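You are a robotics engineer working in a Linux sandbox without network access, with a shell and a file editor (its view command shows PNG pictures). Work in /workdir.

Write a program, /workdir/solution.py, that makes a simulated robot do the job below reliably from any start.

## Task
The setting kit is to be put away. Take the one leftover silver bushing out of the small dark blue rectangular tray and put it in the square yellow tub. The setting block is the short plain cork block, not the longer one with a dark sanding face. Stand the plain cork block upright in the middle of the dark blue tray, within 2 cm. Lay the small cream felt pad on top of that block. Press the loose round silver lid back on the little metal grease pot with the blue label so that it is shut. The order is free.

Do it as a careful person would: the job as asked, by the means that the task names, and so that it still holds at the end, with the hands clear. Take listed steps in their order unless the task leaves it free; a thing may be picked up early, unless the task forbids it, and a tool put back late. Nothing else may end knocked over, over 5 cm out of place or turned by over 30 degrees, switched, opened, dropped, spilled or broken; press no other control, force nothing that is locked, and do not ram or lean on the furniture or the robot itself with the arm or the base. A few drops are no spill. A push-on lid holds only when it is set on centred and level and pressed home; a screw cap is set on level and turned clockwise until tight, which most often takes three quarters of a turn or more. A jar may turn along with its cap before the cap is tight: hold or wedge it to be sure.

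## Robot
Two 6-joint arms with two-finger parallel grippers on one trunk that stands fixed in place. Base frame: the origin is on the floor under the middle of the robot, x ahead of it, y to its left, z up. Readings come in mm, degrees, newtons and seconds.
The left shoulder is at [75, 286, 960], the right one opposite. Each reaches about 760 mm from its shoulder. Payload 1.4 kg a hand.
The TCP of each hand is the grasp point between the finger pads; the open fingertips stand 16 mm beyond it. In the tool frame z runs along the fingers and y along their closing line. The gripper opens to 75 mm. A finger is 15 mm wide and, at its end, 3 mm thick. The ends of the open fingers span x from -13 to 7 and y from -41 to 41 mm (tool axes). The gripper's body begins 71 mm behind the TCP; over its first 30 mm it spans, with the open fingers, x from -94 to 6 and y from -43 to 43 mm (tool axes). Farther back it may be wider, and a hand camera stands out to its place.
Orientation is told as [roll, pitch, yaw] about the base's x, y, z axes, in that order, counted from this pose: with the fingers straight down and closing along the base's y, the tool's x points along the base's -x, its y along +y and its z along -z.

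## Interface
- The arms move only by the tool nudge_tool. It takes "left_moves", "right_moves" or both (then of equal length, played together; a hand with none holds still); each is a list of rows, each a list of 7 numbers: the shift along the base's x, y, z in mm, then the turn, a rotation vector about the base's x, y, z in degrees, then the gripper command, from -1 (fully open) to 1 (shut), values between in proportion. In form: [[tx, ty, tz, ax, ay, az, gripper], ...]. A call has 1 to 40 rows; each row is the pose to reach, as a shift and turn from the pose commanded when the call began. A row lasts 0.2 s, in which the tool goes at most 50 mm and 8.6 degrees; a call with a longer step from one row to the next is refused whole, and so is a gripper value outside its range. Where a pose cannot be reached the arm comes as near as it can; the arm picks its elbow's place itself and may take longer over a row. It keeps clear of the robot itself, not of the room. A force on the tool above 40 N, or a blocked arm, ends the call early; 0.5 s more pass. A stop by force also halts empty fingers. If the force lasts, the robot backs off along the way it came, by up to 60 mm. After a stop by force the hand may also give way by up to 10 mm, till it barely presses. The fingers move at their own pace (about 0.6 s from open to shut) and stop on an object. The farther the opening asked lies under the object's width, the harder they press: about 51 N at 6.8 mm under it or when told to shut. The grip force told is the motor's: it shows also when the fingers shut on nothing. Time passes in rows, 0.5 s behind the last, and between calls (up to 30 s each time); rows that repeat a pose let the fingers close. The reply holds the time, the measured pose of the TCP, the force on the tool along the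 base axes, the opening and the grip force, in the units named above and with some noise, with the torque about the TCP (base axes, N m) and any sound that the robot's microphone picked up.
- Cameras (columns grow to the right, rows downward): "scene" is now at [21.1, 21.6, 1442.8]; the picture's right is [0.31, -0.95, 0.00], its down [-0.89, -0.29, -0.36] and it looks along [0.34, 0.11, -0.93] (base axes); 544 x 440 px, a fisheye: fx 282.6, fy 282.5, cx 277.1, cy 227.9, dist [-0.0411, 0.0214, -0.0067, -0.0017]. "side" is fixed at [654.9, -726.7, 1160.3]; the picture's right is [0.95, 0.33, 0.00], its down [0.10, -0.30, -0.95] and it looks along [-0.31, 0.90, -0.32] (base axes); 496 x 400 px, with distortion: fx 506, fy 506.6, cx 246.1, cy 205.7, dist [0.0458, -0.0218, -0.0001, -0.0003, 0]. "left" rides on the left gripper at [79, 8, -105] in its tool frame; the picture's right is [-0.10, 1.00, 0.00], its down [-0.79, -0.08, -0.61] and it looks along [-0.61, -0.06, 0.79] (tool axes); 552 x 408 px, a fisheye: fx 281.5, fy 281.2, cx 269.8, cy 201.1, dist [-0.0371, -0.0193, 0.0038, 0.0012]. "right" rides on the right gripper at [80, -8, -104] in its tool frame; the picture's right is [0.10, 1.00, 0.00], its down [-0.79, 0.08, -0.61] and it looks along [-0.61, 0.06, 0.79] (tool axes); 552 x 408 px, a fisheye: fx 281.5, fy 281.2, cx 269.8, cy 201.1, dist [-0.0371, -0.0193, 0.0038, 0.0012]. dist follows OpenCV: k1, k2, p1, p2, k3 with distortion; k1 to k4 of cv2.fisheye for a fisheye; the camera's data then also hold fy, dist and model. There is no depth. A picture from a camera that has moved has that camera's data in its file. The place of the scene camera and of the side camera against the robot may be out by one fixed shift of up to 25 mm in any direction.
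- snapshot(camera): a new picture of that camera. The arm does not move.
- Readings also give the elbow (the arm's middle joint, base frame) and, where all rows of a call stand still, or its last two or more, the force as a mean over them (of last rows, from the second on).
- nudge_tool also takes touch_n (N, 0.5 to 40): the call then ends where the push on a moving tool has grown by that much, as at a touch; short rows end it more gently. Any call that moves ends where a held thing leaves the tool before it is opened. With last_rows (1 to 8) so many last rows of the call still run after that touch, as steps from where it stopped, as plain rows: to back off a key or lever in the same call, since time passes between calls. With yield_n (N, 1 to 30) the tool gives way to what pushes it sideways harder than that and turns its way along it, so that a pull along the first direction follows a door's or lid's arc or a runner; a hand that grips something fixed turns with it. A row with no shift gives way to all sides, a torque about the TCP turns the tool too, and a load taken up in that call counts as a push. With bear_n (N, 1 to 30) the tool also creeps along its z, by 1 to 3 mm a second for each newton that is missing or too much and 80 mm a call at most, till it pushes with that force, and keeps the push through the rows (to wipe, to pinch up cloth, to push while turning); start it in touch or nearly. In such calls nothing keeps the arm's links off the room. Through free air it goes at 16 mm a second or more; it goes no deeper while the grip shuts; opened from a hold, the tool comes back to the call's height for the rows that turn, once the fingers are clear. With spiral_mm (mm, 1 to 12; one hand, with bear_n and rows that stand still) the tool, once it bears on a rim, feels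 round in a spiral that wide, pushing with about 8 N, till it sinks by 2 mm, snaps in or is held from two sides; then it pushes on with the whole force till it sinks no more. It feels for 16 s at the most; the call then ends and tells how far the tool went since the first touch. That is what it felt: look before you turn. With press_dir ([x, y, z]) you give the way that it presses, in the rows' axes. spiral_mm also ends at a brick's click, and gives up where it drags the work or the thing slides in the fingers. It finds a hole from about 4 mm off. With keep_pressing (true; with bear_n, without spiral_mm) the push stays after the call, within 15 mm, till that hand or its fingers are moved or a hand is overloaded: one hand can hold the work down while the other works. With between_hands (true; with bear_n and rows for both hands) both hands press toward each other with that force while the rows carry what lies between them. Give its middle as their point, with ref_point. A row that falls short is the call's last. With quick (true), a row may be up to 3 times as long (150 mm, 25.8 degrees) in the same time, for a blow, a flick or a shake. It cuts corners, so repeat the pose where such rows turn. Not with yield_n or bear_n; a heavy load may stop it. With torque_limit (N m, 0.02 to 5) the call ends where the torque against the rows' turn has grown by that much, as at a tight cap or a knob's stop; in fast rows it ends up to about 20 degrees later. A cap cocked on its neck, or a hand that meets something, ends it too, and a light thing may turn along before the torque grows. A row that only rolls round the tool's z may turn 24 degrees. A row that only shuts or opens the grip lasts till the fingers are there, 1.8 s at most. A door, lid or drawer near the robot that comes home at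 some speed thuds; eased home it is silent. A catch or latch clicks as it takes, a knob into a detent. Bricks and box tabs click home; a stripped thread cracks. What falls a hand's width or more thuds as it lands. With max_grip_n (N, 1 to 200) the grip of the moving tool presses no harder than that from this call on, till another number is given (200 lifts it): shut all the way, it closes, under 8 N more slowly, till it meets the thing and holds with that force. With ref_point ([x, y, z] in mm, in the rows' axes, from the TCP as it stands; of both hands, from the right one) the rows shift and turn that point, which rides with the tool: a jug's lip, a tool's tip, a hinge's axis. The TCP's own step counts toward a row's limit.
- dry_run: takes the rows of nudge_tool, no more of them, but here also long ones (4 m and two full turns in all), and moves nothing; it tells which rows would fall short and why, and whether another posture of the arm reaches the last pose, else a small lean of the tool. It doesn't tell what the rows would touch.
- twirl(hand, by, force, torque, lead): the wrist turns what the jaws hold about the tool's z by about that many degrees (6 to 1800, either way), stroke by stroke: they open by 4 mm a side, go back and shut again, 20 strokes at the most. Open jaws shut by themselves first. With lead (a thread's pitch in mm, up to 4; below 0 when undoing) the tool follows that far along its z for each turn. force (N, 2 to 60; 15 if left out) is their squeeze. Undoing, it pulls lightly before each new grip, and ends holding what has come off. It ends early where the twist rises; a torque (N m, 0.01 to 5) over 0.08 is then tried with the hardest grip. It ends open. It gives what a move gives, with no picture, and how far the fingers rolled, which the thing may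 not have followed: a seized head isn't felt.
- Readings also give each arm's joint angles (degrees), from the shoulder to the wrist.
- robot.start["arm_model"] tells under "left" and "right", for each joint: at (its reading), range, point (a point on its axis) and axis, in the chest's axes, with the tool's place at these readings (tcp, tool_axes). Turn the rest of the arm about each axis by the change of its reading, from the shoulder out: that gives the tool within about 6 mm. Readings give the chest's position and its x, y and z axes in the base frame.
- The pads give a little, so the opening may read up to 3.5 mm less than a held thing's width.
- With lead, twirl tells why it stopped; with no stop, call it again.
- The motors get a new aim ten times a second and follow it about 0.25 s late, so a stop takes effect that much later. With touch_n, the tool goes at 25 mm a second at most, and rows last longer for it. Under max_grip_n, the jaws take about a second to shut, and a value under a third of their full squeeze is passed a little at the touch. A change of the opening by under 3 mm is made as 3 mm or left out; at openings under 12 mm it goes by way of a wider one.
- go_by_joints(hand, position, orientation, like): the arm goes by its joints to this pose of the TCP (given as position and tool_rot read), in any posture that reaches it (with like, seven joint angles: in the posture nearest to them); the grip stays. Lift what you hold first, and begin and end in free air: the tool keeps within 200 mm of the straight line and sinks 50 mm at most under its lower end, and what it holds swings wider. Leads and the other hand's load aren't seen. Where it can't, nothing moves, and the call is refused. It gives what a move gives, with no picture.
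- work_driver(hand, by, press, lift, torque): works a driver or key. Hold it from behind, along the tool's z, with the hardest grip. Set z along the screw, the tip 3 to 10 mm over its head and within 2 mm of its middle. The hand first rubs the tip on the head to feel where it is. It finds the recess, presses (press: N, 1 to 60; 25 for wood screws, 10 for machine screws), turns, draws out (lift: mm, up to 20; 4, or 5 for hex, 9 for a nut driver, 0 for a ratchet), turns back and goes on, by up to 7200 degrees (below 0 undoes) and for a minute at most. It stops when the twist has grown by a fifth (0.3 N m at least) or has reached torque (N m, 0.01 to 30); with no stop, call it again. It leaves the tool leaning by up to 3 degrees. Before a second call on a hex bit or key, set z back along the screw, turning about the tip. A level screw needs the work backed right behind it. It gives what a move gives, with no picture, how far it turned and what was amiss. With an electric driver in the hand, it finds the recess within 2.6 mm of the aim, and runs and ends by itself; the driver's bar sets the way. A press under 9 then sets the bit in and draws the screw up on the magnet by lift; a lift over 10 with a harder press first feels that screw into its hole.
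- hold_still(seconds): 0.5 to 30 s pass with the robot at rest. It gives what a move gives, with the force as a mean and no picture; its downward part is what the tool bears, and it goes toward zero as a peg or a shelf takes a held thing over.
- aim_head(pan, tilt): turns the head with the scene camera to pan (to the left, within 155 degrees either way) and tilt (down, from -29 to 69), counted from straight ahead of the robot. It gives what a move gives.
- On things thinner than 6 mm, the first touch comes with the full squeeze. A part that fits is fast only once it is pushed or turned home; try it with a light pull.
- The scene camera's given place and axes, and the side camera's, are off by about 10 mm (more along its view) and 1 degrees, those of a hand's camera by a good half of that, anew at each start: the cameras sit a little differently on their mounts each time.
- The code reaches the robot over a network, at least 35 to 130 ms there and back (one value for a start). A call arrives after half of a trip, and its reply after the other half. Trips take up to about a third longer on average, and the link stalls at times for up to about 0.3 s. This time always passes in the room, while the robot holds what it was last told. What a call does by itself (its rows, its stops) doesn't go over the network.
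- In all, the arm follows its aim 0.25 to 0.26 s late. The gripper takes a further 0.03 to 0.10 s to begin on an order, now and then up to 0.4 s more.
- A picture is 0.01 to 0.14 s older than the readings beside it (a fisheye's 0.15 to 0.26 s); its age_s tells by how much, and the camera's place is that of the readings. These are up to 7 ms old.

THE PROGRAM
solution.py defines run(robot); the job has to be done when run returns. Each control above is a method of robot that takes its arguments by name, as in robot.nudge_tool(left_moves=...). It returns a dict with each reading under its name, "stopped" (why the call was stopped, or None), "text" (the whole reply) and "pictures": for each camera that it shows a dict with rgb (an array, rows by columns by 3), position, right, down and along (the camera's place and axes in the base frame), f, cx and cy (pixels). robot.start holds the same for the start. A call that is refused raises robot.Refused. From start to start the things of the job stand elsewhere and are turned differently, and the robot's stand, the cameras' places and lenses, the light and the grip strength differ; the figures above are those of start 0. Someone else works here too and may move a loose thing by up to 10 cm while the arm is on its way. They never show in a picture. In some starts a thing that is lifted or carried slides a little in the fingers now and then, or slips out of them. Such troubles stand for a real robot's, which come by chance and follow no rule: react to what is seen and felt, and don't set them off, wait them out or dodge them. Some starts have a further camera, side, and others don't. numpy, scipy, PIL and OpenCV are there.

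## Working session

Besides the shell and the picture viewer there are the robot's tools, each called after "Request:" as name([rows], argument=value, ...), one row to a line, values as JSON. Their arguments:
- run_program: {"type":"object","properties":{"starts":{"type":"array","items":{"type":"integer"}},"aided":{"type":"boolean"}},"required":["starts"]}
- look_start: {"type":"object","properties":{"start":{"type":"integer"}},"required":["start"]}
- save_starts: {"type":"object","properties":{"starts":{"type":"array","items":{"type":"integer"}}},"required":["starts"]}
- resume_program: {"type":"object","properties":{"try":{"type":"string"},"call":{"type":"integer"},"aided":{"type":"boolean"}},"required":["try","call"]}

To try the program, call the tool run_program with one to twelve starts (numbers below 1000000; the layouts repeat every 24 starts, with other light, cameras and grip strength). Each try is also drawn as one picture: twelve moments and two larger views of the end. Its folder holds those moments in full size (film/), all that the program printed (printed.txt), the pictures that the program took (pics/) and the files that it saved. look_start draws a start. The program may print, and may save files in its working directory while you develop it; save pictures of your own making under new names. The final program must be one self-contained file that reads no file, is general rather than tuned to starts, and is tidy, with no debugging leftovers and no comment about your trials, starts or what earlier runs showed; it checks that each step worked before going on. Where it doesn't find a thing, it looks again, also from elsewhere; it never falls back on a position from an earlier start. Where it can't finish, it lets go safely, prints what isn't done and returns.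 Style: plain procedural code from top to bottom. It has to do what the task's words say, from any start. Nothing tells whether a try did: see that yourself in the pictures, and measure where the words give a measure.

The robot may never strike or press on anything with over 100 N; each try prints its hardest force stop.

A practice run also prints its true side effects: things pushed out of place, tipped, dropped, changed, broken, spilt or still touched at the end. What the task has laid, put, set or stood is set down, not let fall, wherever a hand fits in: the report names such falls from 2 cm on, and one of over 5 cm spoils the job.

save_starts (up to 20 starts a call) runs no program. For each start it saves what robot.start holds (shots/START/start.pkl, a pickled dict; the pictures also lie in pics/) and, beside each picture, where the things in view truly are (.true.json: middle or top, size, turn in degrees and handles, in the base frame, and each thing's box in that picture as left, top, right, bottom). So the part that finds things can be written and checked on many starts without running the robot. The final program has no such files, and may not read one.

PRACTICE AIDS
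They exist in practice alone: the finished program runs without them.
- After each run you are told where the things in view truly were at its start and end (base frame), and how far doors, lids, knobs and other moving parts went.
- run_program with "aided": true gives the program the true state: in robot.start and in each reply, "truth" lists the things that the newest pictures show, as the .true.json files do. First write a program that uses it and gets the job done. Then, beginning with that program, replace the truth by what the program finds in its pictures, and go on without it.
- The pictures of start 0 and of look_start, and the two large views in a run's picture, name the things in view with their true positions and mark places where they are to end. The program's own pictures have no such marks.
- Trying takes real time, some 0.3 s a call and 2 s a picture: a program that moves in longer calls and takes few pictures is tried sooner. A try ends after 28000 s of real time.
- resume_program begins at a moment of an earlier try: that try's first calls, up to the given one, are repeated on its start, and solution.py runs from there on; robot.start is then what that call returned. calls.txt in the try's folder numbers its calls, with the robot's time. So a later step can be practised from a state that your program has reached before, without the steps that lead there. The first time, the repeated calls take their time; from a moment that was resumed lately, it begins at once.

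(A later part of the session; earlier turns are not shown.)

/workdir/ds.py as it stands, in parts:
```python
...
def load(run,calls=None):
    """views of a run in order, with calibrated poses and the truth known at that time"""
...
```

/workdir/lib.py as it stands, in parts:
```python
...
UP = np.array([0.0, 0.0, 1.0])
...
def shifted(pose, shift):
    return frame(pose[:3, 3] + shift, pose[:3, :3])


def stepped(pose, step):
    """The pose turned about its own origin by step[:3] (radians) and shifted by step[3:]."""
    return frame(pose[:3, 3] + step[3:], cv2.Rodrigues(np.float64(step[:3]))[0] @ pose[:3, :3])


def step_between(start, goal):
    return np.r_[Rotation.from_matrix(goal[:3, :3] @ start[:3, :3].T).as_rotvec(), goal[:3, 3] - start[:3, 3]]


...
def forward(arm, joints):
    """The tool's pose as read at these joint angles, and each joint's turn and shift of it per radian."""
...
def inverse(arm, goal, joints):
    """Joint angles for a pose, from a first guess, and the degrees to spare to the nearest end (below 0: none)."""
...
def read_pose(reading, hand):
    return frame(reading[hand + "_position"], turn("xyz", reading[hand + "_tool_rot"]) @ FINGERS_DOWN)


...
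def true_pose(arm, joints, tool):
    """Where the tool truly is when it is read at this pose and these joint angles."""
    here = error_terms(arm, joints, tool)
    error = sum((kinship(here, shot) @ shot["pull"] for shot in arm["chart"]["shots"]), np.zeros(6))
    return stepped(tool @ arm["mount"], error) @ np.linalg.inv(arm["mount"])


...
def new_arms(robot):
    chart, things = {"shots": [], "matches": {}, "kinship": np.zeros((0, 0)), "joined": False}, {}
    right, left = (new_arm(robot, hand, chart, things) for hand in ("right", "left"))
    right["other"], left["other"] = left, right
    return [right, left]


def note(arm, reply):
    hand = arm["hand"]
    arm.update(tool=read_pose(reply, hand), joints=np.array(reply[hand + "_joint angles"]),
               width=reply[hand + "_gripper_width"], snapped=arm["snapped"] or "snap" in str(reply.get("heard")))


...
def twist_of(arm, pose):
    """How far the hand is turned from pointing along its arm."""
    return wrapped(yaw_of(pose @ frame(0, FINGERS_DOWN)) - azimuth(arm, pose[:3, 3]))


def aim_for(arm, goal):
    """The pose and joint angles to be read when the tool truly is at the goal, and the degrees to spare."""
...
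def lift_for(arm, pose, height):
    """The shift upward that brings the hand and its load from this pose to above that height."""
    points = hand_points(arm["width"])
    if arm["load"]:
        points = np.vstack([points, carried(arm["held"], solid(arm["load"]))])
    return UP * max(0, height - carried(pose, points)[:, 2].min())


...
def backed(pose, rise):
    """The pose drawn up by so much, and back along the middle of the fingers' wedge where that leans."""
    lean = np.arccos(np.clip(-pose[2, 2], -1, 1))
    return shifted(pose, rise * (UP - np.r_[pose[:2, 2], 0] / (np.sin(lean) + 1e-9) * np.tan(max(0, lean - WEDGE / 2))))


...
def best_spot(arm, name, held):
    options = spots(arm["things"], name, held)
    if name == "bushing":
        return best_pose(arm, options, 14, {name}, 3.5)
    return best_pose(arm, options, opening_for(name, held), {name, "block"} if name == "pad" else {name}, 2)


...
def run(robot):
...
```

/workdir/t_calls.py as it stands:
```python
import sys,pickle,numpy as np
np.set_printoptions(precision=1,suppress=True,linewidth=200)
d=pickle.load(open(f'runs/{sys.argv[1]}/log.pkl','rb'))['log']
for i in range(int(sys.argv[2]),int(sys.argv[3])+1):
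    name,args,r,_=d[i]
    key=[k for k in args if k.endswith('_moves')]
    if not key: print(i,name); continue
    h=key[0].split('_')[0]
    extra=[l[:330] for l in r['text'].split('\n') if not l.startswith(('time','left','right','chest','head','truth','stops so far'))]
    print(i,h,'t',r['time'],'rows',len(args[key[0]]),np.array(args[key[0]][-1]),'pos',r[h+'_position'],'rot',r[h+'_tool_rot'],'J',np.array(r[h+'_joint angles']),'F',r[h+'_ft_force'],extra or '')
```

```bash
cd /workdir; python3 - <<'E'
import pickle
d=pickle.load(open('/workdir/runs/019_start60/log.pkl','rb'))['log']
for i in (76,77):
    print(d[i][2]['text'][:1100].split('truth')[0]); print('--')
print([i for i,(n,a,r,_) in enumerate(d) if any(t['name']=='parts tub' for t in r.get('truth') or [])][:60])
import collections
print([(i,[round(x) for x in t['centre']]) for i,(n,a,r,_) in enumerate(d) if n=='snapshot' for t in r.get('truth') or [] if t['name']=='parts tub'])
print(d[0][2]['arm_model']['right']['range'])
E
awk '$1>=280 && $1<=460' runs/019_start60/trace.txt | cut -c1-200 | grep -v "reach (10,)" | head -120
```

```text
time: 188.5
left_position: [277.0, 393.9, 939.0]
left_tool_rot: [-2.3, 2.7, 21.9]
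left_ft_force: [1.8, 1.5, -0.2]
left_moment: [0.0, 0.0, 0.03]
left_gripper_width: 58.9
left_grip_force: 0.0
left_joint angles: [-24.5, 5.2, 0.0, 109.1, 68.5, 87.8, -2.6]
left_elbow: [100.1, 318.1, 1222.8]
right_position: [606.1, -80.9, 896.6]
right_tool_rot: [0.5, -35.4, -17.6]
right_ft_force: [-6.8, -3.0, -2.0]
right_moment: [0.06, -0.1, -0.03]
right_gripper_width: 6.6
right_grip_force: 53.7
right_joint angles: [25.8, 67.0, 0.0, 23.1, 62.4, 113.1, 37.5]
right_elbow: [297.0, -185.8, 1062.9]
right hand out of reach, approached as far as the arm can: row 11 (row 11: the arm can't take that pose from this posture; short by 13.0 mm and 1.0 degrees)
right joints allow a turn about the tool's z of: [0.0, 0.0]
chest position: [0.0, -0.0, 959.8]
chest axes: [[1.0, 0.0, 0.0], [0.0, 1.0, 0.0], [0.0, 0.0, 1.0]]
head pan, tilt: [4.0, 68.8]
--
time: 192.0
left_position: [277.0, 393.8, 938.8]
left_tool_rot: [-2.3, 2.7, 21.9]
left_ft_force: [1.8, 0.1, 0.1]
left_moment: [0.04, -0.05, 0.05]
left_gripper_width: 58.9
left_grip_force: 0.0
left_joint angles: [-24.5, 5.2, 0.0, 109.1, 68.5, 87.8, -2.6]
left_elbow: [100.1, 318.1, 1222.8]
right_position: [607.3, -86.6, 886.5]
right_tool_rot: [-0.7, -34.3, -16.0]
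right_ft_force: [-3.2, -1.7, -0.9]
right_moment: [-0.01, -0.08, -0.06]
right_gripper_width: 6.6
right_grip_force: 54.1
right_joint angles: [25.1, 68.2, 0.0, 22.5, 62.5, 112.3, 36.0]
right_elbow: [300.1, -187.1, 1058.2]
right hand out of reach, approached as far as the arm can: row 5 (row 5: the arm can't take that pose from this posture; short by 10.0 mm and 1.0 degrees)
right joints allow a turn about the tool's z of: [0.0, 0.0]
chest position: [0.0, -0.0, 959.8]
chest axes: [[1.0, 0.0, 0.0], [0.0, 1.0, 0.0], [0.0, 0.0, 1.0]]
head pan, tilt: [4.0, 68.8]
--
[0, 1, 2, 3, 4, 5, 6, 7, 8, 9, 10, 11, 12, 13, 14, 15, 16, 17, 18, 19, 20, 21, 22, 23, 24, 25, 26, 27, 28, 29, 30, 31, 32, 33, 34, 35, 36, 37, 38, 39, 40, 41, 42, 43, 44, 45, 46, 47, 48, 49, 50, 51, 52, 53, 54, 55, 56, 57, 58, 59]
[(3, [640, -116, 795]), (5, [640, -116, 795]), (7, [640, -116, 795]), (9, [640, -116, 795]), (11, [640, -116, 795]), (13, [640, -116, 795]), (16, [640, -116, 795]), (18, [640, -116, 795]), (20, [640, -116, 795]), (22, [640, -116, 795]), (24, [640, -116, 795]), (26, [640, -116, 795]), (29, [640, -116, 795]), (31, [640, -116, 795]), (38, [640, -116, 795]), (42, [640, -116, 795]), (46, [640, -116, 795]), (57, [640, -116, 795]), (61, [640, -116, 795]), (65, [640, -116, 795]), (73, [640, -116, 795]), (86, [640, -116, 795]), (89, [640, -116, 795]), (93, [640, -116, 795]), (98, [640, -116, 795]), (103, [640, -116, 795]), (105, [640, -116, 795]), (107, [640, -116, 795]), (109, [640, -116, 795]), (111, [640, -116, 795]), (113, [640, -116, 795]), (117, [640, -116, 795]), (121, [640, -116, 795]), (125, [640, -116, 795]), (129, [640, -116, 795]), (133, [640, -116, 795]), (136, [640, -116, 795]), (140, [640, -116, 795]), (144, [640, -116, 795]), (148, [640, -116, 795]), (152, [640, -116, 795]), (156, [640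, -116, 795]), (159, [640, -116, 795]), (164, [640, -116, 795]), (166, [640, -116, 795]), (168, [640, -116, 795]), (170, [640, -116, 795]), (172, [640, -116, 795]), (174, [640, -116, 795]), (176, [640, -116, 795]), (178, [640, -116, 795]), (180, [640, -116, 795]), (182, [640, -116, 795]), (184, [640, -116, 795]), (186, [640, -116, 795]), (188, [640, -116, 795]), (190, [640, -116, 795]), (192, [640, -116, 795]), (194, [640, -116, 795]), (196, [640, -116, 795]), (198, [640, -116, 795]), (203, [640, -116, 795]), (207, [640, -116, 795]), (211, [640, -116, 795]), (215, [640, -116, 795]), (219, [640, -116, 795]), (222, [640, -116, 795]), (226, [640, -116, 795]), (230, [640, -116, 795]), (234, [640, -116, 795]), (238, [640, -116, 795]), (242, [640, -116, 795]), (246, [640, -116, 795]), (251, [640, -116, 795]), (253, [640, -116, 795]), (255, [640, -116, 795]), (257, [640, -116, 795]), (259, [640, -116, 795]), (261, [640, -116, 795]), (263, [640, -116, 795]), (265, [640, -116, 795]), (267, [640, -116, 795]), (269, [640, -116, 795]), (271, [640, -116, 795]), (273, [640, -116, 795]), (278, [640, -116, 795]), (281, [640, -116, 795]), (290, [640, -116, 795]), (299, [640, -116, 795]), (302, [640, -116, 795]), (327, [640, -116, 795]), (334, [640, -116, 795]), (340, [640, -116, 795]), (347, [640, -116, 795]), (353, [640, -116, 795]), (358, [640, -116, 795]), (364, [640, -116, 795]), (371, [640, -116, 795]), (374, [640, -116, 795]), (396, [640, -116, 795]), (401, [640, -116, 795]), (429, [640, -116, 795]), (438, [640, -116, 795]), (454, [640, -116, 795]), (464, [640, -116, 795]), (468, [640, -116, 795]), (470, [640, -116, 795]), (490, [640, -116, 795]), (499, [640, -116, 795]), (506, [640, -116, 795]), (530, [688, -100, 795]), (542, [688, -100, 795]), (546, [688, -100, 795]), (550, [688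, -100, 795]), (554, [688, -100, 795]), (559, [688, -100, 795]), (571, [688, -100, 795]), (576, [688, -100, 795]), (580, [688, -100, 795]), (596, [688, -100, 795]), (600, [688, -100, 795]), (602, [688, -100, 795]), (610, [688, -100, 795]), (615, [688, -100, 795]), (621, [688, -100, 795]), (627, [688, -100, 795])]
[[-148.0, 173.0], [-88.0, 118.0], [0.0, 0.0], [2.0, 175.0], [-88.0, 88.0], [2.0, 178.0], [-118.0, 118.0]]
 280    reach (2,) [ 420. -199.  831.] calls 2 err [ 0.8 -0.  -0.1  0.5  1.  -1.2] F [-0.4  0.5  2.2] w 53.4 
 281    look ('block',) ['block', 'pad', 'tray'] 
 284    reach (2, 8) [ 420. -199.  826.] calls 3 err [-0.2 -0.1  0.   0.3  0.7 -0.2] F [0.2 0.  1.4] w 53.4 
 288    reach (1.0, 6, 4) [ 420. -199.  799.] calls 4 err [ 0.4 -0.6  0.1  1.5  1.   1.9] F [-0.4 -1.  -1.6] w 53.4 
 289    grip 0 w 31.2 err [ 0.5 -0.6  0.1  1.5  1.4  2.1] 
 290    look () ['block'] 
 292    reach (8, 12) [ 422. -198.  831.] calls 2 err [ 1.2 -0.2 -0.1  3.3  2.1  5.7] F [ 0.7 -0.1  1.7] w 30.8 
 292 PUT block
 298    reach (4.0,) [481.  42. 849.] calls 2 err [ 0.1 -0.2  0.2 -0.3  1.3  1.6] F [ 1.5 -0.4  0.7] w 30.8 
 299    load [-0.1  2.6 -0.1  2.1 -0.6 -3.4] support 0.90 shown 0.56 miss 0.30
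 299    look ('tray',) ['lid', 'tray', 'tub'] 
 301    reach (2, 12) [481.  41. 824.] calls 2 err [ 0.5  0.2 -0.1 -0.2  0.3 -0.6] F [0.7 2.4 0.8] w 30.8 
 302    load [-0.1  3.  -0.1  2.9 -0.7 -4.7] support 0.99 shown 0.56 miss 0.34
 302    look ('tray',) ['lid', 'tray', 'tub'] 
 303    reach (1.0, 6, 1) [480.  41. 808.] calls 1 err [ 1.1  0.3 -0.1  0.1  0.6  6.7] F [-2.8 -1.8  0.3] w 30.8 
 304    press 5 err [ 0.5  2.4 -0.4 -7.  -4.9  2.2] F [-0.6  0.2  1.3] 
 305    press 1.5 err [ 1.   3.5 -0.8 -7.9 -7.2  4. ] F [ 2.7  3.2 -1.5] 
 307    reach (8, 15, 3) [473.  33. 877.] calls 2 err [ 0.5  0.1 -0.1  0.3  0.5  7.5] F [-3.6 -3.4 -1.6] w 30.8 
 312    reach (4.0,) [ 422. -198.  831.] calls 2 err [ 0.5  0.6 -0.1 -0.7  0.4 -1.8] F [-1.8 -0.5  0.4] w 30.8 
 317    reach (2, 8) [ 422. -198.  813.] calls 5 err [ 0.4 -0.1  0.   0.4  1.9  1.4] F [ 2.6  0.3 -0.8] w 30.8 
 318    reach (1.0, 6, 1) [ 422. -198.  800.] calls 1 err [ 1.5  0.4 -0.3  1.8  1.4 11.2] F [-1.1  0.   0.5] w 30.8 
 319    press 5 err [  1.7   3.9  -0.7 -10.1  -1.5  12. ] F [-2.8  0.8  0.4] 
 320    press 1.5 err [  2.7   5.5  -1.1 -11.9  -1.8  18.2] F [-0.4  0.9 -2.2] 
 321    grip 54 w 53.8 err [  2.7   5.5  -1.1 -11.6  -1.6  18.3] 
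 323    reach (8, 15, 3) [ 410. -199.  883.] calls 2 err [ 1.   0.1 -0.1  0.9  1.   3.7] F [4.1 0.5 0.3] w 53.8 
 323 ROUND block [ 409.6 -199.3  818. ]
 327    look ('block',) ['block', 'pad', 'tray'] 
 327 TAKE block left
 333    reach (4.0,) [ 397. -190.  858.] calls 2 err [ 0.   0.  -0.1 -0.9  0.2 -3.9] F [ 3.8 -6.6  0.7] w 71.0 
 334    look ('block',) ['block', 'pad'] 
 339    reach (2,) [ 398. -190.  830.] calls 5 err [-0.5 -0.3  0.   1.6 -1.5  4.8] F [ 3.9 -6.9 -0.7] w 71.0 
 340    look ('block',) ['block', 'pad'] 
 341    reach (2, 8) [ 398. -190.  825.] calls 1 err [ 0.2 -0.  -0.   0.1 -1.  -0.9] F [ 0.6 -0.5  2.6] w 71.0 
 345    reach (1.0, 6, 4) [ 398. -190.  798.] calls 4 err [ 0.   0.1  0.   0.2 -0.1  0.9] F [ 3.6 -6.2 -2.4] w 71.0 
 346    grip 0 w 49.1 err [ 0.1 -0.1  0.2  0.4  0.   0.9] 
 347    look () ['block'] 
 348    reach (8, 12) [ 398. -189.  828.] calls 1 err [ 0.4  0.3 -0.   1.  -1.2 -4.2] F [ 1.7 -1.5 -2.9] w 49.1 
 348 PUT block
 352    reach (4.0,) [479.  48. 846.] calls 2 err [-0.2 -0.2 -0.1 -1.4  0.5 -0.2] F [ 3.1 -3.3 -1.8] w 49.1 
 353    load [ 0.  -8.2  0.   5.   0.8  5.5] support 0.87 shown 0.70 miss 0.25
 353    look ('tray',) ['tray'] 
 357    reach (2, 12) [479.  49. 821.] calls 4 err [-0.1  0.   0.   0.3  0.   0.4] F [-1.   0.3 -1.9] w 49.1 
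 358    load [ 0.  -1.9  0.   6.8  0.8  3. ] support 0.97 shown 0.68 miss 0.36
 358    look ('tray',) ['tray'] 
 359    reach (1.0, 6, 1) [479.  49. 805.] calls 1 err [-0.6 -1.1  0.1  5.9 -3.2  9.8] F [-1.6  0.9  4.5] w 49.1 
 360    press 5 err [-0.4 -0.9  0.3  6.5 -2.9  9.1] F [-2.4  0.1  6. ] 
 361    press 1.5 err [-0.4 -0.6  0.4  7.  -3.6  9.9] F [ 0.2 -0.1  2.3] 
 362    grip 71 w 71.0 err [-0.3 -0.4  0.4  6.6 -3.1  8.5] 
 363    reach (8, 15, 3) [469.  62. 879.] calls 1 err [ 0.3  0.3  0.5  2.3  0.4 -3.6] F [ 3.  -2.  -0.6] w 71.0 
 364    look ('block',) ['block', 'pad', 'tray'] {'pad': array([2.2, 0.8, 0. ])}
 364 LEFT block True
 364 TAKE pad right
 370    reach (4.0,) [ 503. -115.  837.] calls 2 err [ 0.  -0.5 -0.2  1.5  0.3  3.3] F [-7.6 -3.1  0.2] w 58.1 
 371    look ('pad',) ['pad'] 
 373    reach (2,) [ 502. -116.  790.] calls 2 err [-0.4 -0.5 -0.7  0.9 -0.4 -0.1] F [-1.7 -0.2  2. ] w 58.1 
 374    look ('pad',) ['pad'] 
 378    reach (2, 8) [ 501. -115.  785.] calls 4 err [-0.6  0.2 -0.3 -0.4 -1.7  0.4] F [-1.   0.1  0.1] w 58.1 
 382    reach (1.0, 6, 4) [ 501. -115.  780.] calls 4 err [ 0.2 -0.3 -0.   1.3  0.8  4. ] F [-1.9 -1.8  1.1] w 58.1 
 382 TAKE pad right
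 387 TAKE pad right
 395    reach (4.0,) [ 501. -115.  837.] calls 3 err [-0.  -0.   0.1 -1.7 -0.5 -0.6] F [-5.6 -2.1  0. ] w 58.1 
 396    look ('pad',) ['pad', 'tub'] 
 400    reach (2,) [ 501. -116.  790.] calls 4 err [ 0.   0.1 -0.2 -0.   0.6  0.1] F [-4.4 -2.2  1.1] w 58.1 
 401    look ('pad',) ['pad'] 
 408    reach (2, 8) [ 500. -115.  785.] calls 7 err [ -5.    9.5   0.8 -44.2 -22.1  -2.3] F [-5.2 -2.6  5.2] w 57.7 
 408 TAKE pad right
 422    reach (4.0,) [ 506. -123.  837.] calls 5 err [ -2.2   5.9   0.  -24.7  -9.7   2.1] F [-2.  -0.9 -0.2] w 58.1 
 422 TAKE pad left
 428    reach (4.0,) [ 498. -112.  836.] calls 1 err [-0.  -0.2  0.2  2.7 -0.9  0.1] F [0.3 0.6 1. ] w 58.1 
 429    look ('pad',) ['pad', 'tub'] {'tub': array([ 3.4, -2.7,  0. ]), 'pad': array([50. , 44.3, -0. ])}
 429 TAKE pad right
 437    reach (4.0,) [549. -80. 837.] calls 3 err [ 0.1  0.  -0.1  0.   0.5 -0.2] F [-5.2 -3.   0.3] w 74.9 
 438    look ('pad',) ['block', 'pad', 'tray', 'tub'] {'tub': array([-3.,  3.,  0.]), 'pad': array([ 1.6, -2.2,  0. ])}
 443    reach (2,) [550. -82. 790.] calls 5 err [ -0.5   2.4  -1.5  -6.3 -14.4  -7.5] F [-3.3  0.2  3.7] w 74.9 
 443 TAKE pad right
 453    reach (4.0,) [549. -83. 836.] calls 3 err [ 0.1  0.1  0.1  1.3 -0.2 -0.8] F [-2.8 -1.9  0.7] w 74.9 
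 454    look ('pad',) ['block', 'pad', 'tray', 'tub'] {'pad': array([ -1.5, -22.5,  -0. ])}
 454 TAKE pad right
```

```bash
cd /workdir; sed -i "s/if not l.startswith(('time','left','right',/if not l.startswith(('time','left_','right_','left joints','right joints',/" t_calls.py; python3 t_calls.py 019_start60 300 306 | cut -c1-330;  python3 t_calls.py 019_start60 317 320| cut -c1-330; python3 t_calls.py 019_start60 378 388| cut -c1-330; python3 t_calls.py 019_start60 401 412| cut -c1-330
```

```text
300 right t 740.3 rows 9 [  2.1   0.3 -17.3   1.7   0.4  -2.4   1. ] pos [482.8, 48.1, 841.9] rot [-1.1, -25.7, 47.4] J [39.3 54.1  0.  58.2 42.1 87.6 -7.3] F [1.1, 0.1, 1.1] 
301 right t 742.2 rows 6 [-1.  -2.5 -9.3 -1.4 -0.1  0.3  1. ] pos [481.4, 46.1, 831.7] rot [-1.6, -25.0, 47.6] J [39.4 54.6  0.  59.4 41.1 88.1 -7.4] F [0.7, 2.4, 0.8] 
302 snapshot
303 right t 745.8 rows 10 [ 0.9  1.3 -5.9  1.3 -0.1  0.4  1. ] pos [481.4, 45.7, 823.2] rot [-1.0, -25.4, 47.4] J [39.2 54.6  0.  61.3 38.7 87.5 -7.4] F [-2.8, -1.8, 0.3] 
304 right t 748.1 rows 8 [-10.6  -9.7  -8.9  -1.    3.6  -0.6   1. ] pos [474.3, 40.2, 817.9] rot [0.2, -23.5, 46.7] J [38.9 54.8  0.  61.9 40.  86.7 -7.2] F [-0.6, 0.2, 1.3] 
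305 right t 749.9 rows 6 [ 2.6  2.5 12.9  1.5 -0.6 -0.2  1. ] pos [473.5, 37.8, 819.4] rot [1.4, -23.1, 45.9] J [38.5 54.7  0.  61.6 41.  85.8 -6.8] F [2.7, 3.2, -1.5] 
306 right t 753.4 rows 14 [ 4.3  3.3 80.9  1.5 -0.8  0.   1. ] pos [478.6, 41.8, 900.4] rot [2.0, -25.2, 45.7] J [38.2 51.9  0.  48.7 54.7 84.8 -6.9] F [-3.6, -1.4, -2.9] 
317 right t 777.9 rows 4 [-2.6 -1.5 -3.9 -0.6  0.2  0.1  1. ] pos [424.0, -197.4, 818.5] rot [-4.7, -23.3, 64.1] J [ 14.1  22.6   0.  116.5  21.9  75.5 -46.6] F [2.6, 0.3, -0.8] 
318 right t 780.7 rows 11 [-0.5 -1.3 -9.4  1.   1.7 -0.2  1. ] pos [425.4, -198.0, 815.1] rot [-3.7, -24.0, 63.5] J [ 13.5  23.5   0.  116.1  21.7  74.4 -46.6] F [-1.1, 0.0, 0.5] 
319 right t 783.0 rows 8 [-9.5 -1.8  3.7  0.9  3.3 -0.7  1. ] pos [413.5, -201.0, 814.7] rot [-0.2, -22.6, 61.8] J [ 13.   23.5   0.  115.6  25.4  73.3 -46.5] F [-2.8, 0.8, 0.4] 
320 right t 784.6 rows 5 [-1.   0.3  9.4  1.1  0.9 -0.2  1. ] pos [411.7, -201.5, 820.3] rot [1.8, -22.7, 60.7] J [ 12.3  23.4   0.  114.   28.4  72.  -46.5] F [-0.4, 0.9, -2.2] 
378 right t 910.6 rows 6 [-0.1 -2.5 -2.5 -0.8 -0.  -1.1 -0.5] pos [498.7, -118.2, 789.5] rot [2.5, -21.6, -48.1] J [ 24.6  48.8   0.   78.6  43.4 109.7  70.6] F [-1.0, 0.1, 0.1] 
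379 right t 912.9 rows 8 [ 1.9  2.6  4.4  0.2 -1.3  0.4 -0.5] pos [499.1, -117.1, 787.1] rot [2.9, -22.1, -48.3] J [ 24.8  48.7   0.   79.3  42.3 110.2  70.8] F [3.5, 1.1, -0.1] 
380 right t 914.5 rows 5 [-0.   0.7 -2.8  0.7  0.4  0.3 -0.5] pos [500.0, -116.4, 785.6] rot [3.4, -21.8, -48.2] J [ 24.7  48.7   0.   79.6  41.4 109.7  70.5] F [1.8, 0.5, 0.3] 
381 right t 916.2 rows 5 [-1.1 -0.1  0.4  0.1  0.7  0.  -0.5] pos [498.3, -116.8, 785.7] rot [3.2, -21.3, -48.1] J [ 24.6  48.7   0.   79.6  41.9 109.3  70.5] F [-1.2, -0.4, 0.5] 
382 right t 917.8 rows 5 [ 1.1 -0.2 -1.4 -0.4 -0.1  0.  -0.5] pos [500.4, -115.7, 788.3] rot [3.5, -21.4, -48.2] J [ 24.6  48.7   0.   79.1  42.1 109.3  70.4] F [-1.9, -1.8, 1.1] 
383 right t 921.4 rows 11 [  7.4   3.1 121.2   0.4  -2.8  -0.4  -0.5] pos [506.1, -114.0, 897.6] rot [4.3, -22.2, -48.7] J [ 24.7  42.6   0.   64.3  62.1 109.8  70.6] F [1.1, -0.9, -0.9] 
384 right t 923.5 rows 7 [ -6.   -1.5 -11.    0.1   1.1   0.3  -0.5] pos [502.0, -116.7, 890.8] rot [4.0, -21.9, -48.7] J [ 24.5  41.9   0.   67.2  60.3 109.6  70.6] F [-1.4, -1.3, -2.3] 
385 right t 932.1 rows 40 [  8.5  -9.6   4.1 -10.1  -0.1 170.4  -0.5] pos [535.2, -115.5, 904.7] rot [-7.4, -16.0, 125.2] J [  20.3   54.9    0.    40.3   81.5   72.7 -103.4] F [-0.3, 1.4, -0.9] 
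386 right t 934.4 rows 8 [ 3.6  7.1 -0.8  2.9 -1.   9.4 -0.5] pos [535.3, -109.5, 896.8] rot [-9.4, -16.7, 135.4] J [  20.    55.3    0.    41.5   81.6   71.  -113.7] F [-5.0, -1.6, -4.2] 
387 right t 935.5 rows 11 [ 0.6  0.4  6.3  0.  -0.8  0.6 -0.5] pos [539.7, -107.6, 901.2] rot [-10.6, -16.3, 136.0] J [  20.    55.4    0.    40.5   81.5   70.8 -114.1] F [-9.4, -1.4, -3.8] ['right hand out of reach, approached as far as the arm can: row 2 (row 2: joint 4 at its end (1 is at the shoulder); short by 7.0 mm and 0.
388 right t 944.9 rows 40 [ -45.6  -11.   -14.6   13.8    8.3 -169.5   -0.5] pos [467.6, -129.2, 878.1] rot [6.0, -21.8, -39.4] J [ 24.1  30.6   0.   88.8  45.  106.4  60.1] F [7.2, 3.2, 0.7] 
401 snapshot
402 right t 1014.5 rows 40 [-29.   -9.8  -7.3   2.   -5.7  -0.1  -0.5] pos [483.3, -123.3, 788.6] rot [11.1, -23.5, -52.1] J [ 24.8  39.6   0.   97.1  26.3 109.8  71.6] F [6.4, 2.7, -0.6] 
403 right t 1016.8 rows 8 [-1.8 -0.2 -5.3  0.1 -0.2 -0.1 -0.5] pos [482.8, -122.9, 788.5] rot [11.6, -23.7, -52.3] J [ 24.9  39.2   0.   98.   25.2 109.8  71.6] F [4.7, 2.6, 3.1] 
404 right t 1025.4 rows 40 [15.6  6.3  2.6 -3.1  7.6  0.1 -0.5] pos [484.2, -123.1, 786.5] rot [0.9, -20.9, -48.1] J [ 24.7  47.3   0.   81.8  43.5 109.7  71.4] F [-3.7, -3.0, 1.4] 
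405 right t 1032.4 rows 31 [ 81.6  37.    7.4   8.4 -17.5  -0.3  -0.5] pos [567.2, -86.7, 797.1] rot [21.1, -25.3, -56.4] J [ 24.6  50.7   0.   77.6  25.3 109.7  71.5] F [2.7, 1.2, 1.3] 
406 right t 1041.0 rows 40 [-98.8 -45.1 -23.1  -5.6  12.2   0.2  -0.5] pos [511.7, -111.4, 791.5] rot [18.0, -24.6, -55.8] J [ 24.7  41.1   0.   95.6  20.1 109.8  72.4] F [3.3, 1.2, 2.8] 
407 right t 1046.5 rows 24 [-60.  -26.7  -2.6  -6.   13.5   0.2  -0.5] pos [451.1, -138.7, 780.5] rot [2.2, -21.3, -49.6] J [ 24.7  39.9   0.   97.   34.8 109.8  72.5] F [4.6, 1.6, 5.2] 
408 right t 1054.7 rows 38 [47.1 22.1  8.1  0.7 -0.5  1.  -0.5] pos [453.8, -139.2, 783.9] rot [-7.9, -18.3, -44.5] J [ 24.6  48.    0.   81.2  51.8 109.8  70.5] F [-5.2, -2.6, 5.2] 
409 right t 1060.7 rows 22 [-23.6 -13.1 122.2   1.6  -7.1   0.   -0.5] pos [429.8, -150.2, 884.8] rot [-2.0, -20.7, -46.5] J [ 24.7  28.8   0.   89.1  57.1 110.2  70.6] F [0.6, -0.5, -2.2] 
410 right t 1069.4 rows 40 [20.7  9.7  4.6 -1.9  4.9  0.  -0.5] pos [451.2, -139.5, 900.2] rot [-5.2, -19.2, -45.2] J [ 24.7  37.1   0.   72.5  68.7 109.8  70.5] F [-7.1, -4.6, -1.2] 
411 right t 1072.8 rows 14 [ 3.4  1.6  0.8 -0.3  0.8  0.  -0.5] pos [455.0, -137.2, 901.2] rot [-6.2, -18.9, -44.8] J [ 24.7  39.2   0.   68.8  71.3 109.8  70.5] F [-4.4, -3.0, -0.9] 
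412 right t 1074.9 rows 7 [ -1.   -2.3 -12.2  -1.    1.5  -0.2  -0.5] pos [453.3, -139.1, 890.5] rot [-7.8, -18.6, -44.4] J [ 24.7  40.7   0.   68.9  71.3 110.1  70.5] F [-3.5, -2.0, 0.6] 
```

```bash
cd /workdir; python3 t_calls.py 019_start60 76 85 | cut -c1-420; grep -l "out of reach" runs/01[2-9]*/calls.txt 2>/dev/null | head; python3 - <<'E'
import pickle,glob
for f in sorted(glob.glob('/workdir/runs/0[01]*/log.pkl')):
    try: d=pickle.load(open(f,'rb'))['log']
    except Exception as e: continue
    o=[i for i,l in enumerate(d) if 'out of reach' in l[2].get('text','')]
    s=[(i,l[2]['stopped'][:40]) for i,l in enumerate(d) if l[2].get('stopped') and 'emul' not in l[2]['stopped']]
    if o or s: print(f.split('/')[-2],o[:12],s[:3])
E
```

```text
76 right t 188.5 rows 15 [ 146.8 -147.7   -5.7   -0.3    6.4   15.2    1. ] pos [606.1, -80.9, 896.6] rot [0.5, -35.4, -17.6] J [ 25.8  67.    0.   23.1  62.4 113.1  37.5] F [-6.8, -3.0, -2.0] ["right hand out of reach, approached as far as the arm can: row 11 (row 11: the arm can't take that pose from this posture; short by 13.0 mm and 1.0 degrees)"]
77 right t 192.0 rows 13 [ 18.7 -23.2   1.2  -0.2   0.4   2.5   1. ] pos [607.3, -86.6, 886.5] rot [-0.7, -34.3, -16.0] J [ 25.1  68.2   0.   22.5  62.5 112.3  36. ] F [-3.2, -1.7, -0.9] ["right hand out of reach, approached as far as the arm can: row 5 (row 5: the arm can't take that pose from this posture; short by 10.0 mm and 1.0 degrees)"]
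78 right t 195.5 rows 6 [-0.5 -0.2  7.1 -0.2  0.4  0.   1. ] pos [594.3, -91.9, 874.2] rot [-3.7, -31.2, -14.4] J [ 25.2  69.    0.   22.7  65.6 112.2  36.1] F [-4.3, -2.6, -1.4] ["right hand out of reach, approached as far as the arm can: row 4 (row 4: the arm can't take that pose from this posture; short by 3.0 mm and 0.0 degrees)", 'stopped in row 4 (right hand): the force on the tool passed its limit at 40 N (the
79 right t 199.2 rows 9 [-0.6 -0.3 19.  -0.2  0.4  0.   1. ] pos [583.1, -97.2, 874.8] rot [-5.6, -29.1, -13.4] J [ 25.2  68.1   0.   23.8  68.  112.2  36. ] F [-23.5, -11.4, -6.3] ["right hand out of reach, approached as far as the arm can: row 6 (row 6: the arm can't take that pose from this posture; short by 5.0 mm and 0.0 degrees)"]
80 right t 200.7 rows 10 [-0.6 -0.3 18.1 -0.2  0.4  0.   1. ] pos [578.4, -99.7, 868.2] rot [-6.8, -27.7, -12.9] J [ 25.1  68.8   0.   23.7  69.2 112.2  36.1] F [-34.2, -17.9, -7.7] ["right hand out of reach, approached as far as the arm can: row 4 (row 4: the arm can't take that pose from this posture; short by 5.0 mm and 0.0 degrees)"]
81 right t 202.3 rows 4 [0.  0.  0.  0.  0.  0.  0.6] pos [578.5, -100.0, 868.3] rot [-6.8, -27.7, -12.9] J [ 25.1  68.7   0.   23.8  69.2 112.2  36. ] F [-28.0, -12.7, -7.7] 
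82 right t 204.4 rows 15 [-2.8  1.9 25.4 -0.2  0.3 -0.1  0.6] pos [575.5, -99.5, 868.1] rot [-7.2, -27.2, -12.5] J [ 25.3  68.8   0.   23.6  69.9 112.2  36.1] F [-17.8, -9.0, -6.8] ["right hand out of reach, approached as far as the arm can: row 7 (row 7: the arm can't take that pose from this posture; short by 5.0 mm and 0.0 degrees)"]
83 right t 208.1 rows 27 [ 0.4  0.8 25.4  0.1 -0.2 -0.4  0.6] pos [580.1, -97.5, 888.8] rot [-5.6, -29.0, -13.6] J [ 25.3  71.6   0.   13.3  75.2 112.3  36.4] F [1.0, 0.1, -2.4] ["right hand out of reach, approached as far as the arm can: row 15 (row 15: the arm can't take that pose from this posture; short by 4.0 mm and 0.0 degrees)"]
84 right t 211.7 rows 15 [ 0.4 -2.5  1.2  3.4  0.4 40.1  0.6] pos [581.9, -96.8, 894.4] rot [-0.6, -29.4, 23.4] J [21.3 52.1  0.  51.  47.5 89.5 -1.9] F [-1.5, -0.3, -1.3] 
85 right t 213.4 rows 5 [ 0.3 -1.3 -4.1 -0.3 -0.5  0.3  0.6] pos [582.7, -98.8, 891.1] rot [-0.7, -30.0, 24.0] J [21.  51.3  0.  53.4 45.4 89.3 -2.5] F [8.2, 4.1, 0.6] 
008_start12 [45, 51, 53] [(51, 'stopped in row 4 (right hand): the force'), (53, 'stopped in row 4 (right hand): the force'), (64, 'stopped in row 4 (right hand): the force')]
008_start3 [] [(75, 'stopped in row 2 (right hand): the held ')]
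008_start6 [49] []
014_start27 [279] []
014_start29 [102] []
017_start51 [] [(135, 'stopped in row 7 (right hand): the held '), (160, 'stopped in row 21 (right hand): the held')]
018_start54 [] [(144, 'stopped in row 10 (right hand): the forc')]
019_start60 [76, 77, 78, 79, 80, 82, 83, 387] [(78, 'stopped in row 4 (right hand): the force')]
```

```bash
cd /workdir; cat > /tmp/t60.py <<'E'
import sys,pickle; sys.path.insert(0,'/workdir')
from lib import *
np.set_printoptions(precision=1,suppress=True,linewidth=200)
L=pickle.load(open('/workdir/runs/019_start60/log.pkl','rb'))
d=L['log']
class R: start=d[0][2]
arms=new_arms(R); arm=arms[0]
v=[x for x in L['views']['right']['views'] if x['call']==73][0]
arm['things'].update(v['things']); del arm['things']['bushing']
print({k:p[:3,3] for k,p in v['things'].items()})
print('cam err', step_between(v['tool']@L['views']['right']['mount'], v['pose'])*[57,57,57,1,1,1])
note(arm,d[75][2]); arm['aim']=arm['tool']
held=d[76][3][1][1]
c,spot=best_spot(arm,'bushing',held)
print(c,spot[:3,3],np.degrees(np.arccos(-spot[2,2])),twist_of(arm,spot))
for p in (spot,backed(spot,75),backed(spot,885-spot[2,3]),shifted(backed(spot,75),15*UP)):
    a,j,s=aim_for(arm,p); print(p[:3,3],j,s)
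rows=np.array(d[76][1]['right_moves'])
j=arm['joints']
for r in rows:
    p=stepped(arm['tool'],np.r_[np.radians(r[3:6]),r[:3]]); j,s=inverse(arm,p,j); print(p[:3,3],j,round(s))
for i in (75,76,77,78,80,83,84):
    note(arm,d[i][2]); print(i,step_between(arm['tool'],forward(arm,arm['joints'])[0])*[57,57,57,1,1,1])
E
OMP_NUM_THREADS=1 python3 /tmp/t60.py
```

```text
{'tub': array([ 639.9, -107.9,  760. ]), 'tray': array([481.6,  44. , 760. ]), 'pot': array([362.4, 136.7, 760. ]), 'block': array([ 421.7, -196.5,  760. ]), 'pad': array([ 503.7, -120.1,  760. ]), 'lid': array([361.4, 135.1, 789. ]), 'bushing': array([488.3,  31.2, 768. ])}
cam err [-1.6  2.1 -2.   7.1  0.3 -6.4]
9.586637141245898 [ 643.8 -108.9  810.7] 40.000000530964925 -32.93343712018458
[ 643.8 -108.9  810.7] [ 22.2  67.1   0.   44.5  34.6 112.8  30. ] 14.51925164375259
[ 619.5 -102.5  885.7] [ 23.9  57.1   0.   46.7  43.  113.7  31.5] 16.651813606482193
[ 619.8 -102.5  885. ] [ 23.8  57.2   0.   46.7  42.9 113.7  31.5] 16.677365441279733
[ 619.5 -102.5  900.7] [ 23.9  57.3   0.   42.9  46.6 113.7  31.5] 12.875670540559824
[481.6  40.4 900.3] [ 46.5  57.6   0.   40.4  67.8 128.8  71.8] 10
[490.6  34.3 898.4] [ 45.1  58.1   0.   39.8  66.9 127.8  69.3] 10
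[505.   24.4 895.2] [ 42.9  59.3   0.   38.   66.  126.1  65.5] 8
[522.6  10.8 893.8] [ 40.2  60.7   0.   35.6  65.3 124.   60.9] 6
[540.3  -4.2 893.3] [ 37.4  62.4   0.   32.2  65.1 121.9  56.2] 2
[557.2 -19.7 893.8] [ 34.7  64.7   0.   27.6  65.8 119.8  51.8] -2
[567.8 -31.  894. ] [ 32.9  65.6   0.   25.9  65.5 118.4  48.8] -4
[578.4 -42.4 894.3] [ 31.1  67.4   0.   22.3  66.2 117.   45.9] -8
[595.3 -63.  894.7] [ 28.1  70.2   0.   16.6  67.2 114.7  40.9] -13
[608.5 -80.3 895. ] [ 25.7  71.7   0.   13.8  66.9 112.9  36.9] -99
[615.6 -90.8 895.1] [ 24.4  71.8   0.   13.8  66.  111.8  34.6] -99
[620.9 -98.6 895.2] [ 23.3  72.6   0.   12.2  66.1 111.   32.9] -99
[ 624.2 -103.5  895.3] [ 22.7  70.4   0.   16.7  63.4 110.5  31.9] -99
[ 625.4 -105.2  895.3] [ 22.5  73.5   0.   10.5  66.4 110.3  31.5] -99
[ 625.4 -105.2  895.3] [ 22.5  70.3   0.   17.1  63.  110.3  31.5] -99
75 [ 0.  -0.   0.1 -0.1  0.3 -0. ]
76 [-0.1  0.1 -0.  -0.1 -0.3 -0.9]
77 [ 0.1 -0.  -0.   0.2 -0.2  0.1]
78 [ 0.1  0.   0.  -0.1  0.4 -0.2]
80 [-0.  -0.  -0.   0.2 -0.3 -0.6]
83 [-0.  -0.1 -0.  -0.   0.3  0.2]
84 [ 0.   0.   0.1  0.1  0.3 -0.5]
```

```bash
cd /workdir; cat > replay.py <<'E'
import sys,pickle,glob,numpy as np
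from PIL import Image
class Done(BaseException): pass
class Replay:
    class Refused(Exception): pass
    def __init__(s,run,upto):
        s.d=pickle.load(open(f'/workdir/runs/{run}/log.pkl','rb'))['log']; s.start=s.d[0][2]; s.n=0; s.upto=upto
        s.pics=[p for p in sorted(glob.glob(f'/workdir/runs/{run}/pics/*.png')) if '/000_' not in p]; s.run=run
    def __getattr__(s,name):
        def call(**a):
            s.n+=1
            if s.n>s.upto: raise Done
            n,args,r,_=s.d[s.n]
            assert n==name,(s.n,n,name)
            r=dict(r)
            if n=='snapshot':
                c=a['camera']; p=dict(r['pictures'][c])
                f=[q for q in s.pics if int(q.split('/')[-1].split('_')[0]) in (s.n,s.n+1) and c in q]
                p['rgb']=np.array(Image.open(f[-1]).convert('RGB')); r['pictures']={c:p}
            return r
        return call
E
ls runs/019_start60/pics | grep -c png; sed -n 1,12p runs/019_start60/calls.txt | cut -c1-100
cat > /tmp/t60.py <<'E'
import sys; sys.path.insert(0,'/workdir')
import lib; from lib import *; from replay import *
np.set_printoptions(precision=1,suppress=True,linewidth=200)
_b=lib.bring
def bring(arm,name,spot):
    if name=='bushing':
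        print(spot[:3,3],np.degrees(np.arccos(-spot[2,2])),twist_of(arm,spot))
        g=backed(spot,75)
        for p in (spot,g,backed(spot,885-spot[2,3]),shifted(g,lift_for(arm,g,865))):
            a,j,s=aim_for(arm,p); print(p[:3,3],a[:3,3],j,s, step_between(p,true_pose(arm,j,a)))
        pickle.dump({k:v for k,v in arm.items() if k not in('robot','other')},open('/tmp/arm60.pkl','wb'))
    return _b(arm,name,spot)
lib.bring=bring
try: lib.run(Replay('019_start60',75))
except Done: pass
E
OMP_NUM_THREADS=1 python3 /tmp/t60.py
```

```text
130
1 5.2 s nudge_tool
2 8.8 s nudge_tool
3 8.9 s snapshot
4 13.0 s nudge_tool
5 13.2 s snapshot
6 15.9 s nudge_tool
7 16.0 s snapshot
8 20.3 s nudge_tool
9 20.4 s snapshot
10 23.9 s nudge_tool
11 24.1 s snapshot
12 29.8 s nudge_toolTraceback (most recent call last):
  File "/tmp/t60.py", line 14, in <module>
    try: lib.run(Replay('019_start60',75))
         ~~~~~~~^^^^^^^^^^^^^^^^^^^^^^^^^^
  File "/workdir/lib.py", line 1189, in run
    take_stock(arms)
    ~~~~~~~~~~^^^^^^
  File "/workdir/lib.py", line 908, in take_stock
    taken, things = [pair for arm in arms for pair in survey(arm)], arms[0]["things"]
                                                      ~~~~~~^^^^^
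  File "/workdir/lib.py", line 900, in survey
    views = [snap(arm) for pose in poses if travel(arm, pose, 15)]
             ~~~~^^^^^
  File "/workdir/lib.py", line 844, in snap
    view = view_of(arm["robot"].snapshot(camera=arm["hand"])["pictures"][arm["hand"]])
                   ~~~~~~~~~~~~~~~~~~~~~^^^^^^^^^^^^^^^^^^^^
  File "/workdir/replay.py", line 19, in call
    p['rgb']=np.array(Image.open(f[-1]).convert('RGB')); r['pictures']={c:p}
                                 ~^^^^
IndexError: list index out of range
```

```bash
cd /workdir; python3 - <<'E'
import re
s=open('replay.py').read()
s=s.replace("""f=[q for q in s.pics if int(q.split('/')[-1].split('_')[0]) in (s.n,s.n+1) and c in q]""","""f=[s.pics[sum(l[0]=='snapshot' for l in s.d[:s.n])]]; assert c in f[0]""")
open('replay.py','w').write(s)
E
OMP_NUM_THREADS=1 python3 /tmp/t60.py
```

```text
[ 642.6 -108.6  808.1] 35.00000053096492 -32.99889821281428
[ 642.6 -108.6  808.1] [ 642.7 -110.   819.7] [ 21.6  66.4   0.   43.3  36.7 110.   28.1] 13.336990795901698 [-0. -0.  0.  0. -0. -0.]
[ 625.1 -104.   883.1] [ 624.6 -105.2  894.5] [ 22.7  59.2   0.   40.2  47.4 110.6  29.2] 10.241258632382028 [-0. -0.  0.  0. -0. -0.]
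[ 624.7 -103.8  885. ] [ 624.1 -105.1  896.3] [ 22.7  59.1   0.   40.   47.7 110.6  29.2] 10.01361343236826 [-0. -0.  0.  0. -0. -0.]
[ 625.1 -104.   886.9] [ 625.1 -104.   886.9] [ 22.6  72.8   0.   13.8  64.3 110.4  32. ] -99.0 [  0.    0.1  -0.    0.5   1.4 -10.1]
```

```bash
cd /workdir; cat > /tmp/t61.py <<'E'
import sys,pickle,re; sys.path.insert(0,'/workdir')
from lib import *
np.set_printoptions(precision=1,suppress=True,linewidth=200)
for run in ('019_start60','014_start27','014_start29','008_start6'):
  d=pickle.load(open(f'/workdir/runs/{run}/log.pkl','rb'))['log']
  for h in ('left','right'):
    aim=read_pose(d[0][2],h); errs=[]; seg='start'
    def flush():
        if len(errs)>2: print(run,h,seg,'n',len(errs),'mean tool-aim',np.mean(errs[:30],0)*[57,57,57,1,1,1])
    for i,(n,a,r,_) in enumerate(d):
        if h+'_moves' not in a: continue
        rows=np.array(a[h+'_moves']); st=lambda k:stepped(aim,np.r_[np.radians(rows[k,3:6]),rows[k,:3]])
        tool=read_pose(r,h)
        if 'out of reach' in r['text'] or r['stopped']:
            flush(); errs=[]
            m=re.search(r'can: row[s]? ([\d, ]+)',r['text']); k=int(m.group(1).split(',')[0])-1 if m else -1
            seg=f"after {i} (row k - tool {step_between(tool,st(k))*[57,57,57,1,1,1]}, last row - tool {step_between(tool,st(-1))*[57,57,57,1,1,1]})"
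            aim=tool
        else:
            aim=st(-1); errs.append(step_between(aim,tool))
    flush()
E
python3 /tmp/t61.py; python3 t_calls.py 014_start27 279 279 | cut -c1-500; python3 t_calls.py 014_start29 102 102| cut -c1-500
```

```text
019_start60 left start n 134 mean tool-aim [-0.1 -0.3  0.1  1.6 -0.6  3.3]
019_start60 right start n 21 mean tool-aim [-0.1  0.2  0.1 -0.4 -1.  -0.6]
019_start60 right after 83 (row k - tool [-1.   2.   0.  -4.6 -1.6 -6.7], last row - tool [-0.9  1.8 -0.1 -4.2 -1.2  4.7]) n 157 mean tool-aim [ 1.1 -1.4 -0.6  4.6  1.9 15.6]
019_start60 right after 387 (row k - tool [ -2.3   4.    0.5 -25.1 -10.  -12.9], last row - tool [ -2.7   4.1   1.2 -29.4 -11.6  -9.6]) n 180 mean tool-aim [  1.6  -4.5  -0.1 -21.7  -7.9   1.6]
014_start27 left start n 20 mean tool-aim [-0.2 -0.2  0.   0.8 -0.2  2.3]
014_start27 left after 43 (row k - tool [ 0.2  0.1 -0.7 -2.9 -7.   0.2], last row - tool [ 0.2  0.1 -0.7 -2.9 -7.   0.2]) n 37 mean tool-aim [ 0.2 -0.1  0.   0.5 -2.1  1.8]
014_start27 right start n 22 mean tool-aim [ 0.1  0.  -0.  -0.  -0.4  0.9]
014_start27 right after 106 (row k - tool [   0.1   -4.2   -5.9   42.8 -101.4   -5.2], last row - tool [   0.1   -4.2   -5.9   42.8 -101.4   -5.2]) n 86 mean tool-aim [ 0.   0.3  0.3  2.4  0.1 -5. ]
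014_start27 right after 213 (row k - tool [ -0.7   0.1   0.6 -11.1  28.2  -1.9], last row - tool [ -0.7   0.1   0.6 -11.1  28.2  -1.9]) n 53 mean tool-aim [-0.6  0.6 -0.3 -0.7 -1.8 -6.3]
014_start27 right after 279 (row k - tool [ -1.1   3.1  -0.1  -4.3  -2.6 -16.7], last row - tool [-1.1  3.1 -0.1 -4.3 -2.6 -2.1]) n 69 mean tool-aim [ -0.3   3.1   0.1  -5.6  -0.9 -15.7]
014_start29 left start n 18 mean tool-aim [-0.2 -0.2  0.   1.  -0.7  2.5]
014_start29 left after 41 (row k - tool [ -1.1  -1.7 -33.1   0.7 -31.3  -1.8], last row - tool [ -1.1  -1.7 -33.1   0.7 -31.3  -1.8]) n 51 mean tool-aim [-0.2 -0.3 -0.3  2.1 -1.6  0.9]
014_start29 right start n 18 mean tool-aim [ 0.1 -0.1  0.1  0.2  0.1  1.7]
014_start29 right after 102 (row k - tool [-0.8  1.8 -0.1 -1.9 -0.9 -7.7], last row - tool [-0.8  1.8 -0.1 -1.9 -0.9  5.3]) n 103 mean tool-aim [-0.5  0.5  0.2 -1.8 -0.3 -4. ]
014_start29 right after 293 (row k - tool [  0.1  -1.9 -13.4  19.4  66.6  -8.5], last row - tool [  0.1  -1.9 -13.4  19.4  66.6  -8.5]) n 76 mean tool-aim [-0.4  0.3 -0.2  0.2  0.  -3.6]
008_start6 left start n 38 mean tool-aim [-0.2 -0.4  0.1  1.5 -0.6  4.8]
008_start6 right start n 25 mean tool-aim [-0.2  0.1 -0.1 -0.6 -0.9 -0.4]
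008_start6 right after 49 (row k - tool [-0.7  1.  -0.  -1.5 -2.7 -0.1], last row - tool [-0.7  1.  -0.  -1.5 -2.7 -0.1]) n 78 mean tool-aim [-0.   1.5  0.  -3.5 -5.  -7.5]
279 right t 570.6 rows 33 [-0.3 -0.1 61.8 -0.2  0.4  0.  -0.6] pos [543.9, -118.8, 934.7] rot [0.6, -17.5, 35.4] J [ 20.1  64.    0.   16.1  83.2  84.9 -14.6] F [-3.5, -1.4, 1.1] ['right hand out of reach, approached as far as the arm can: row 22 (row 22: joint 4 at its end (1 is at the shoulder); short by 4.0 mm and 0.0 degrees)']
102 right t 223.3 rows 25 [-0.3 -0.1 61.5 -0.2  0.5  0.   0.6] pos [519.2, -103.8, 938.8] rot [2.9, -12.5, -6.8] J [21.9 62.9  0.  16.8 87.9 93.4 28. ] F [-0.8, -0.8, -0.1] ['right hand out of reach, approached as far as the arm can: row 17 (row 17: joint 4 at its end (1 is at the shoulder); short by 5.0 mm and 0.0 degrees)']
```

```bash
cd /workdir; python3 - <<'E'
import pickle,glob,numpy as np
np.set_printoptions(precision=0,suppress=True,linewidth=200)
out=[]
for f in sorted(glob.glob('/workdir/runs/01[3-9]*/log.pkl')):
    d=pickle.load(open(f,'rb'))['log']
    J=[(i,np.array(r[h+'_joint angles'])) for i,(n,a,r,_) in enumerate(d) for h in('left','right') if h+'_moves' in a]
    S=np.array([j for i,j in J if i<33]); A=np.array([j for i,j in J if i>=33])
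    out.append([S[:,3].min(),S[:,4].max(),A[:,3].min(),A[:,4].max(),np.abs(A[:,6]).max()])
    if A[:,3].min()<31 or A[:,4].max()>78: print(f.split('/')[-2],np.array(out[-1]),[i for i,j in J if i>=33 and (j[3]<31 or j[4]>78)][:14],len(d))
print(len(out),np.percentile(out,[0,10,50,90,100],axis=0))
E
```

```text
013_start800021 [78. 68. 38. 78. 53.] [79] 145
014_start27 [78. 68. 16. 86. 55.] [215, 279, 339, 353] 358
014_start28 [77. 70. 16. 82. 25.] [114, 115, 116, 117] 121
014_start29 [77. 68. 17. 88. 57.] [99, 102] 424
015_start37 [78. 68. 19. 79. 70.] [78, 92] 279
016_start36 [77. 68. 30. 69. 73.] [166] 198
016_start37 [78. 68. 36. 79. 72.] [71] 148
016_start44 [74. 67. 31. 81. 66.] [82, 83] 151
016_start45 [77. 68. 30. 66. 74.] [87, 88] 149
017_start51 [78. 68. 35. 82. 86.] [161, 162, 248] 333
017_start53 [77. 67. 36. 79. 50.] [76, 77] 145
018_start55 [77. 67. 31. 82. 91.] [111, 176, 236, 289, 290, 291] 581
018_start56 [77. 68. 25. 74. 88.] [234] 610
019_start60 [ 77.  68.  13.  83. 114.] [76, 77, 78, 79, 80, 81, 82, 83, 385, 386, 387, 413, 414, 415] 629
019_start61 [78. 68. 33. 80. 71.] [76] 149
53 [[ 66.  67.  13.  63.  25.]
 [ 77.  67.  26.  66.  55.]
 [ 77.  68.  42.  71.  72.]
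 [ 78.  68.  53.  81.  88.]
 [ 78.  70.  58.  88. 114.]]
```

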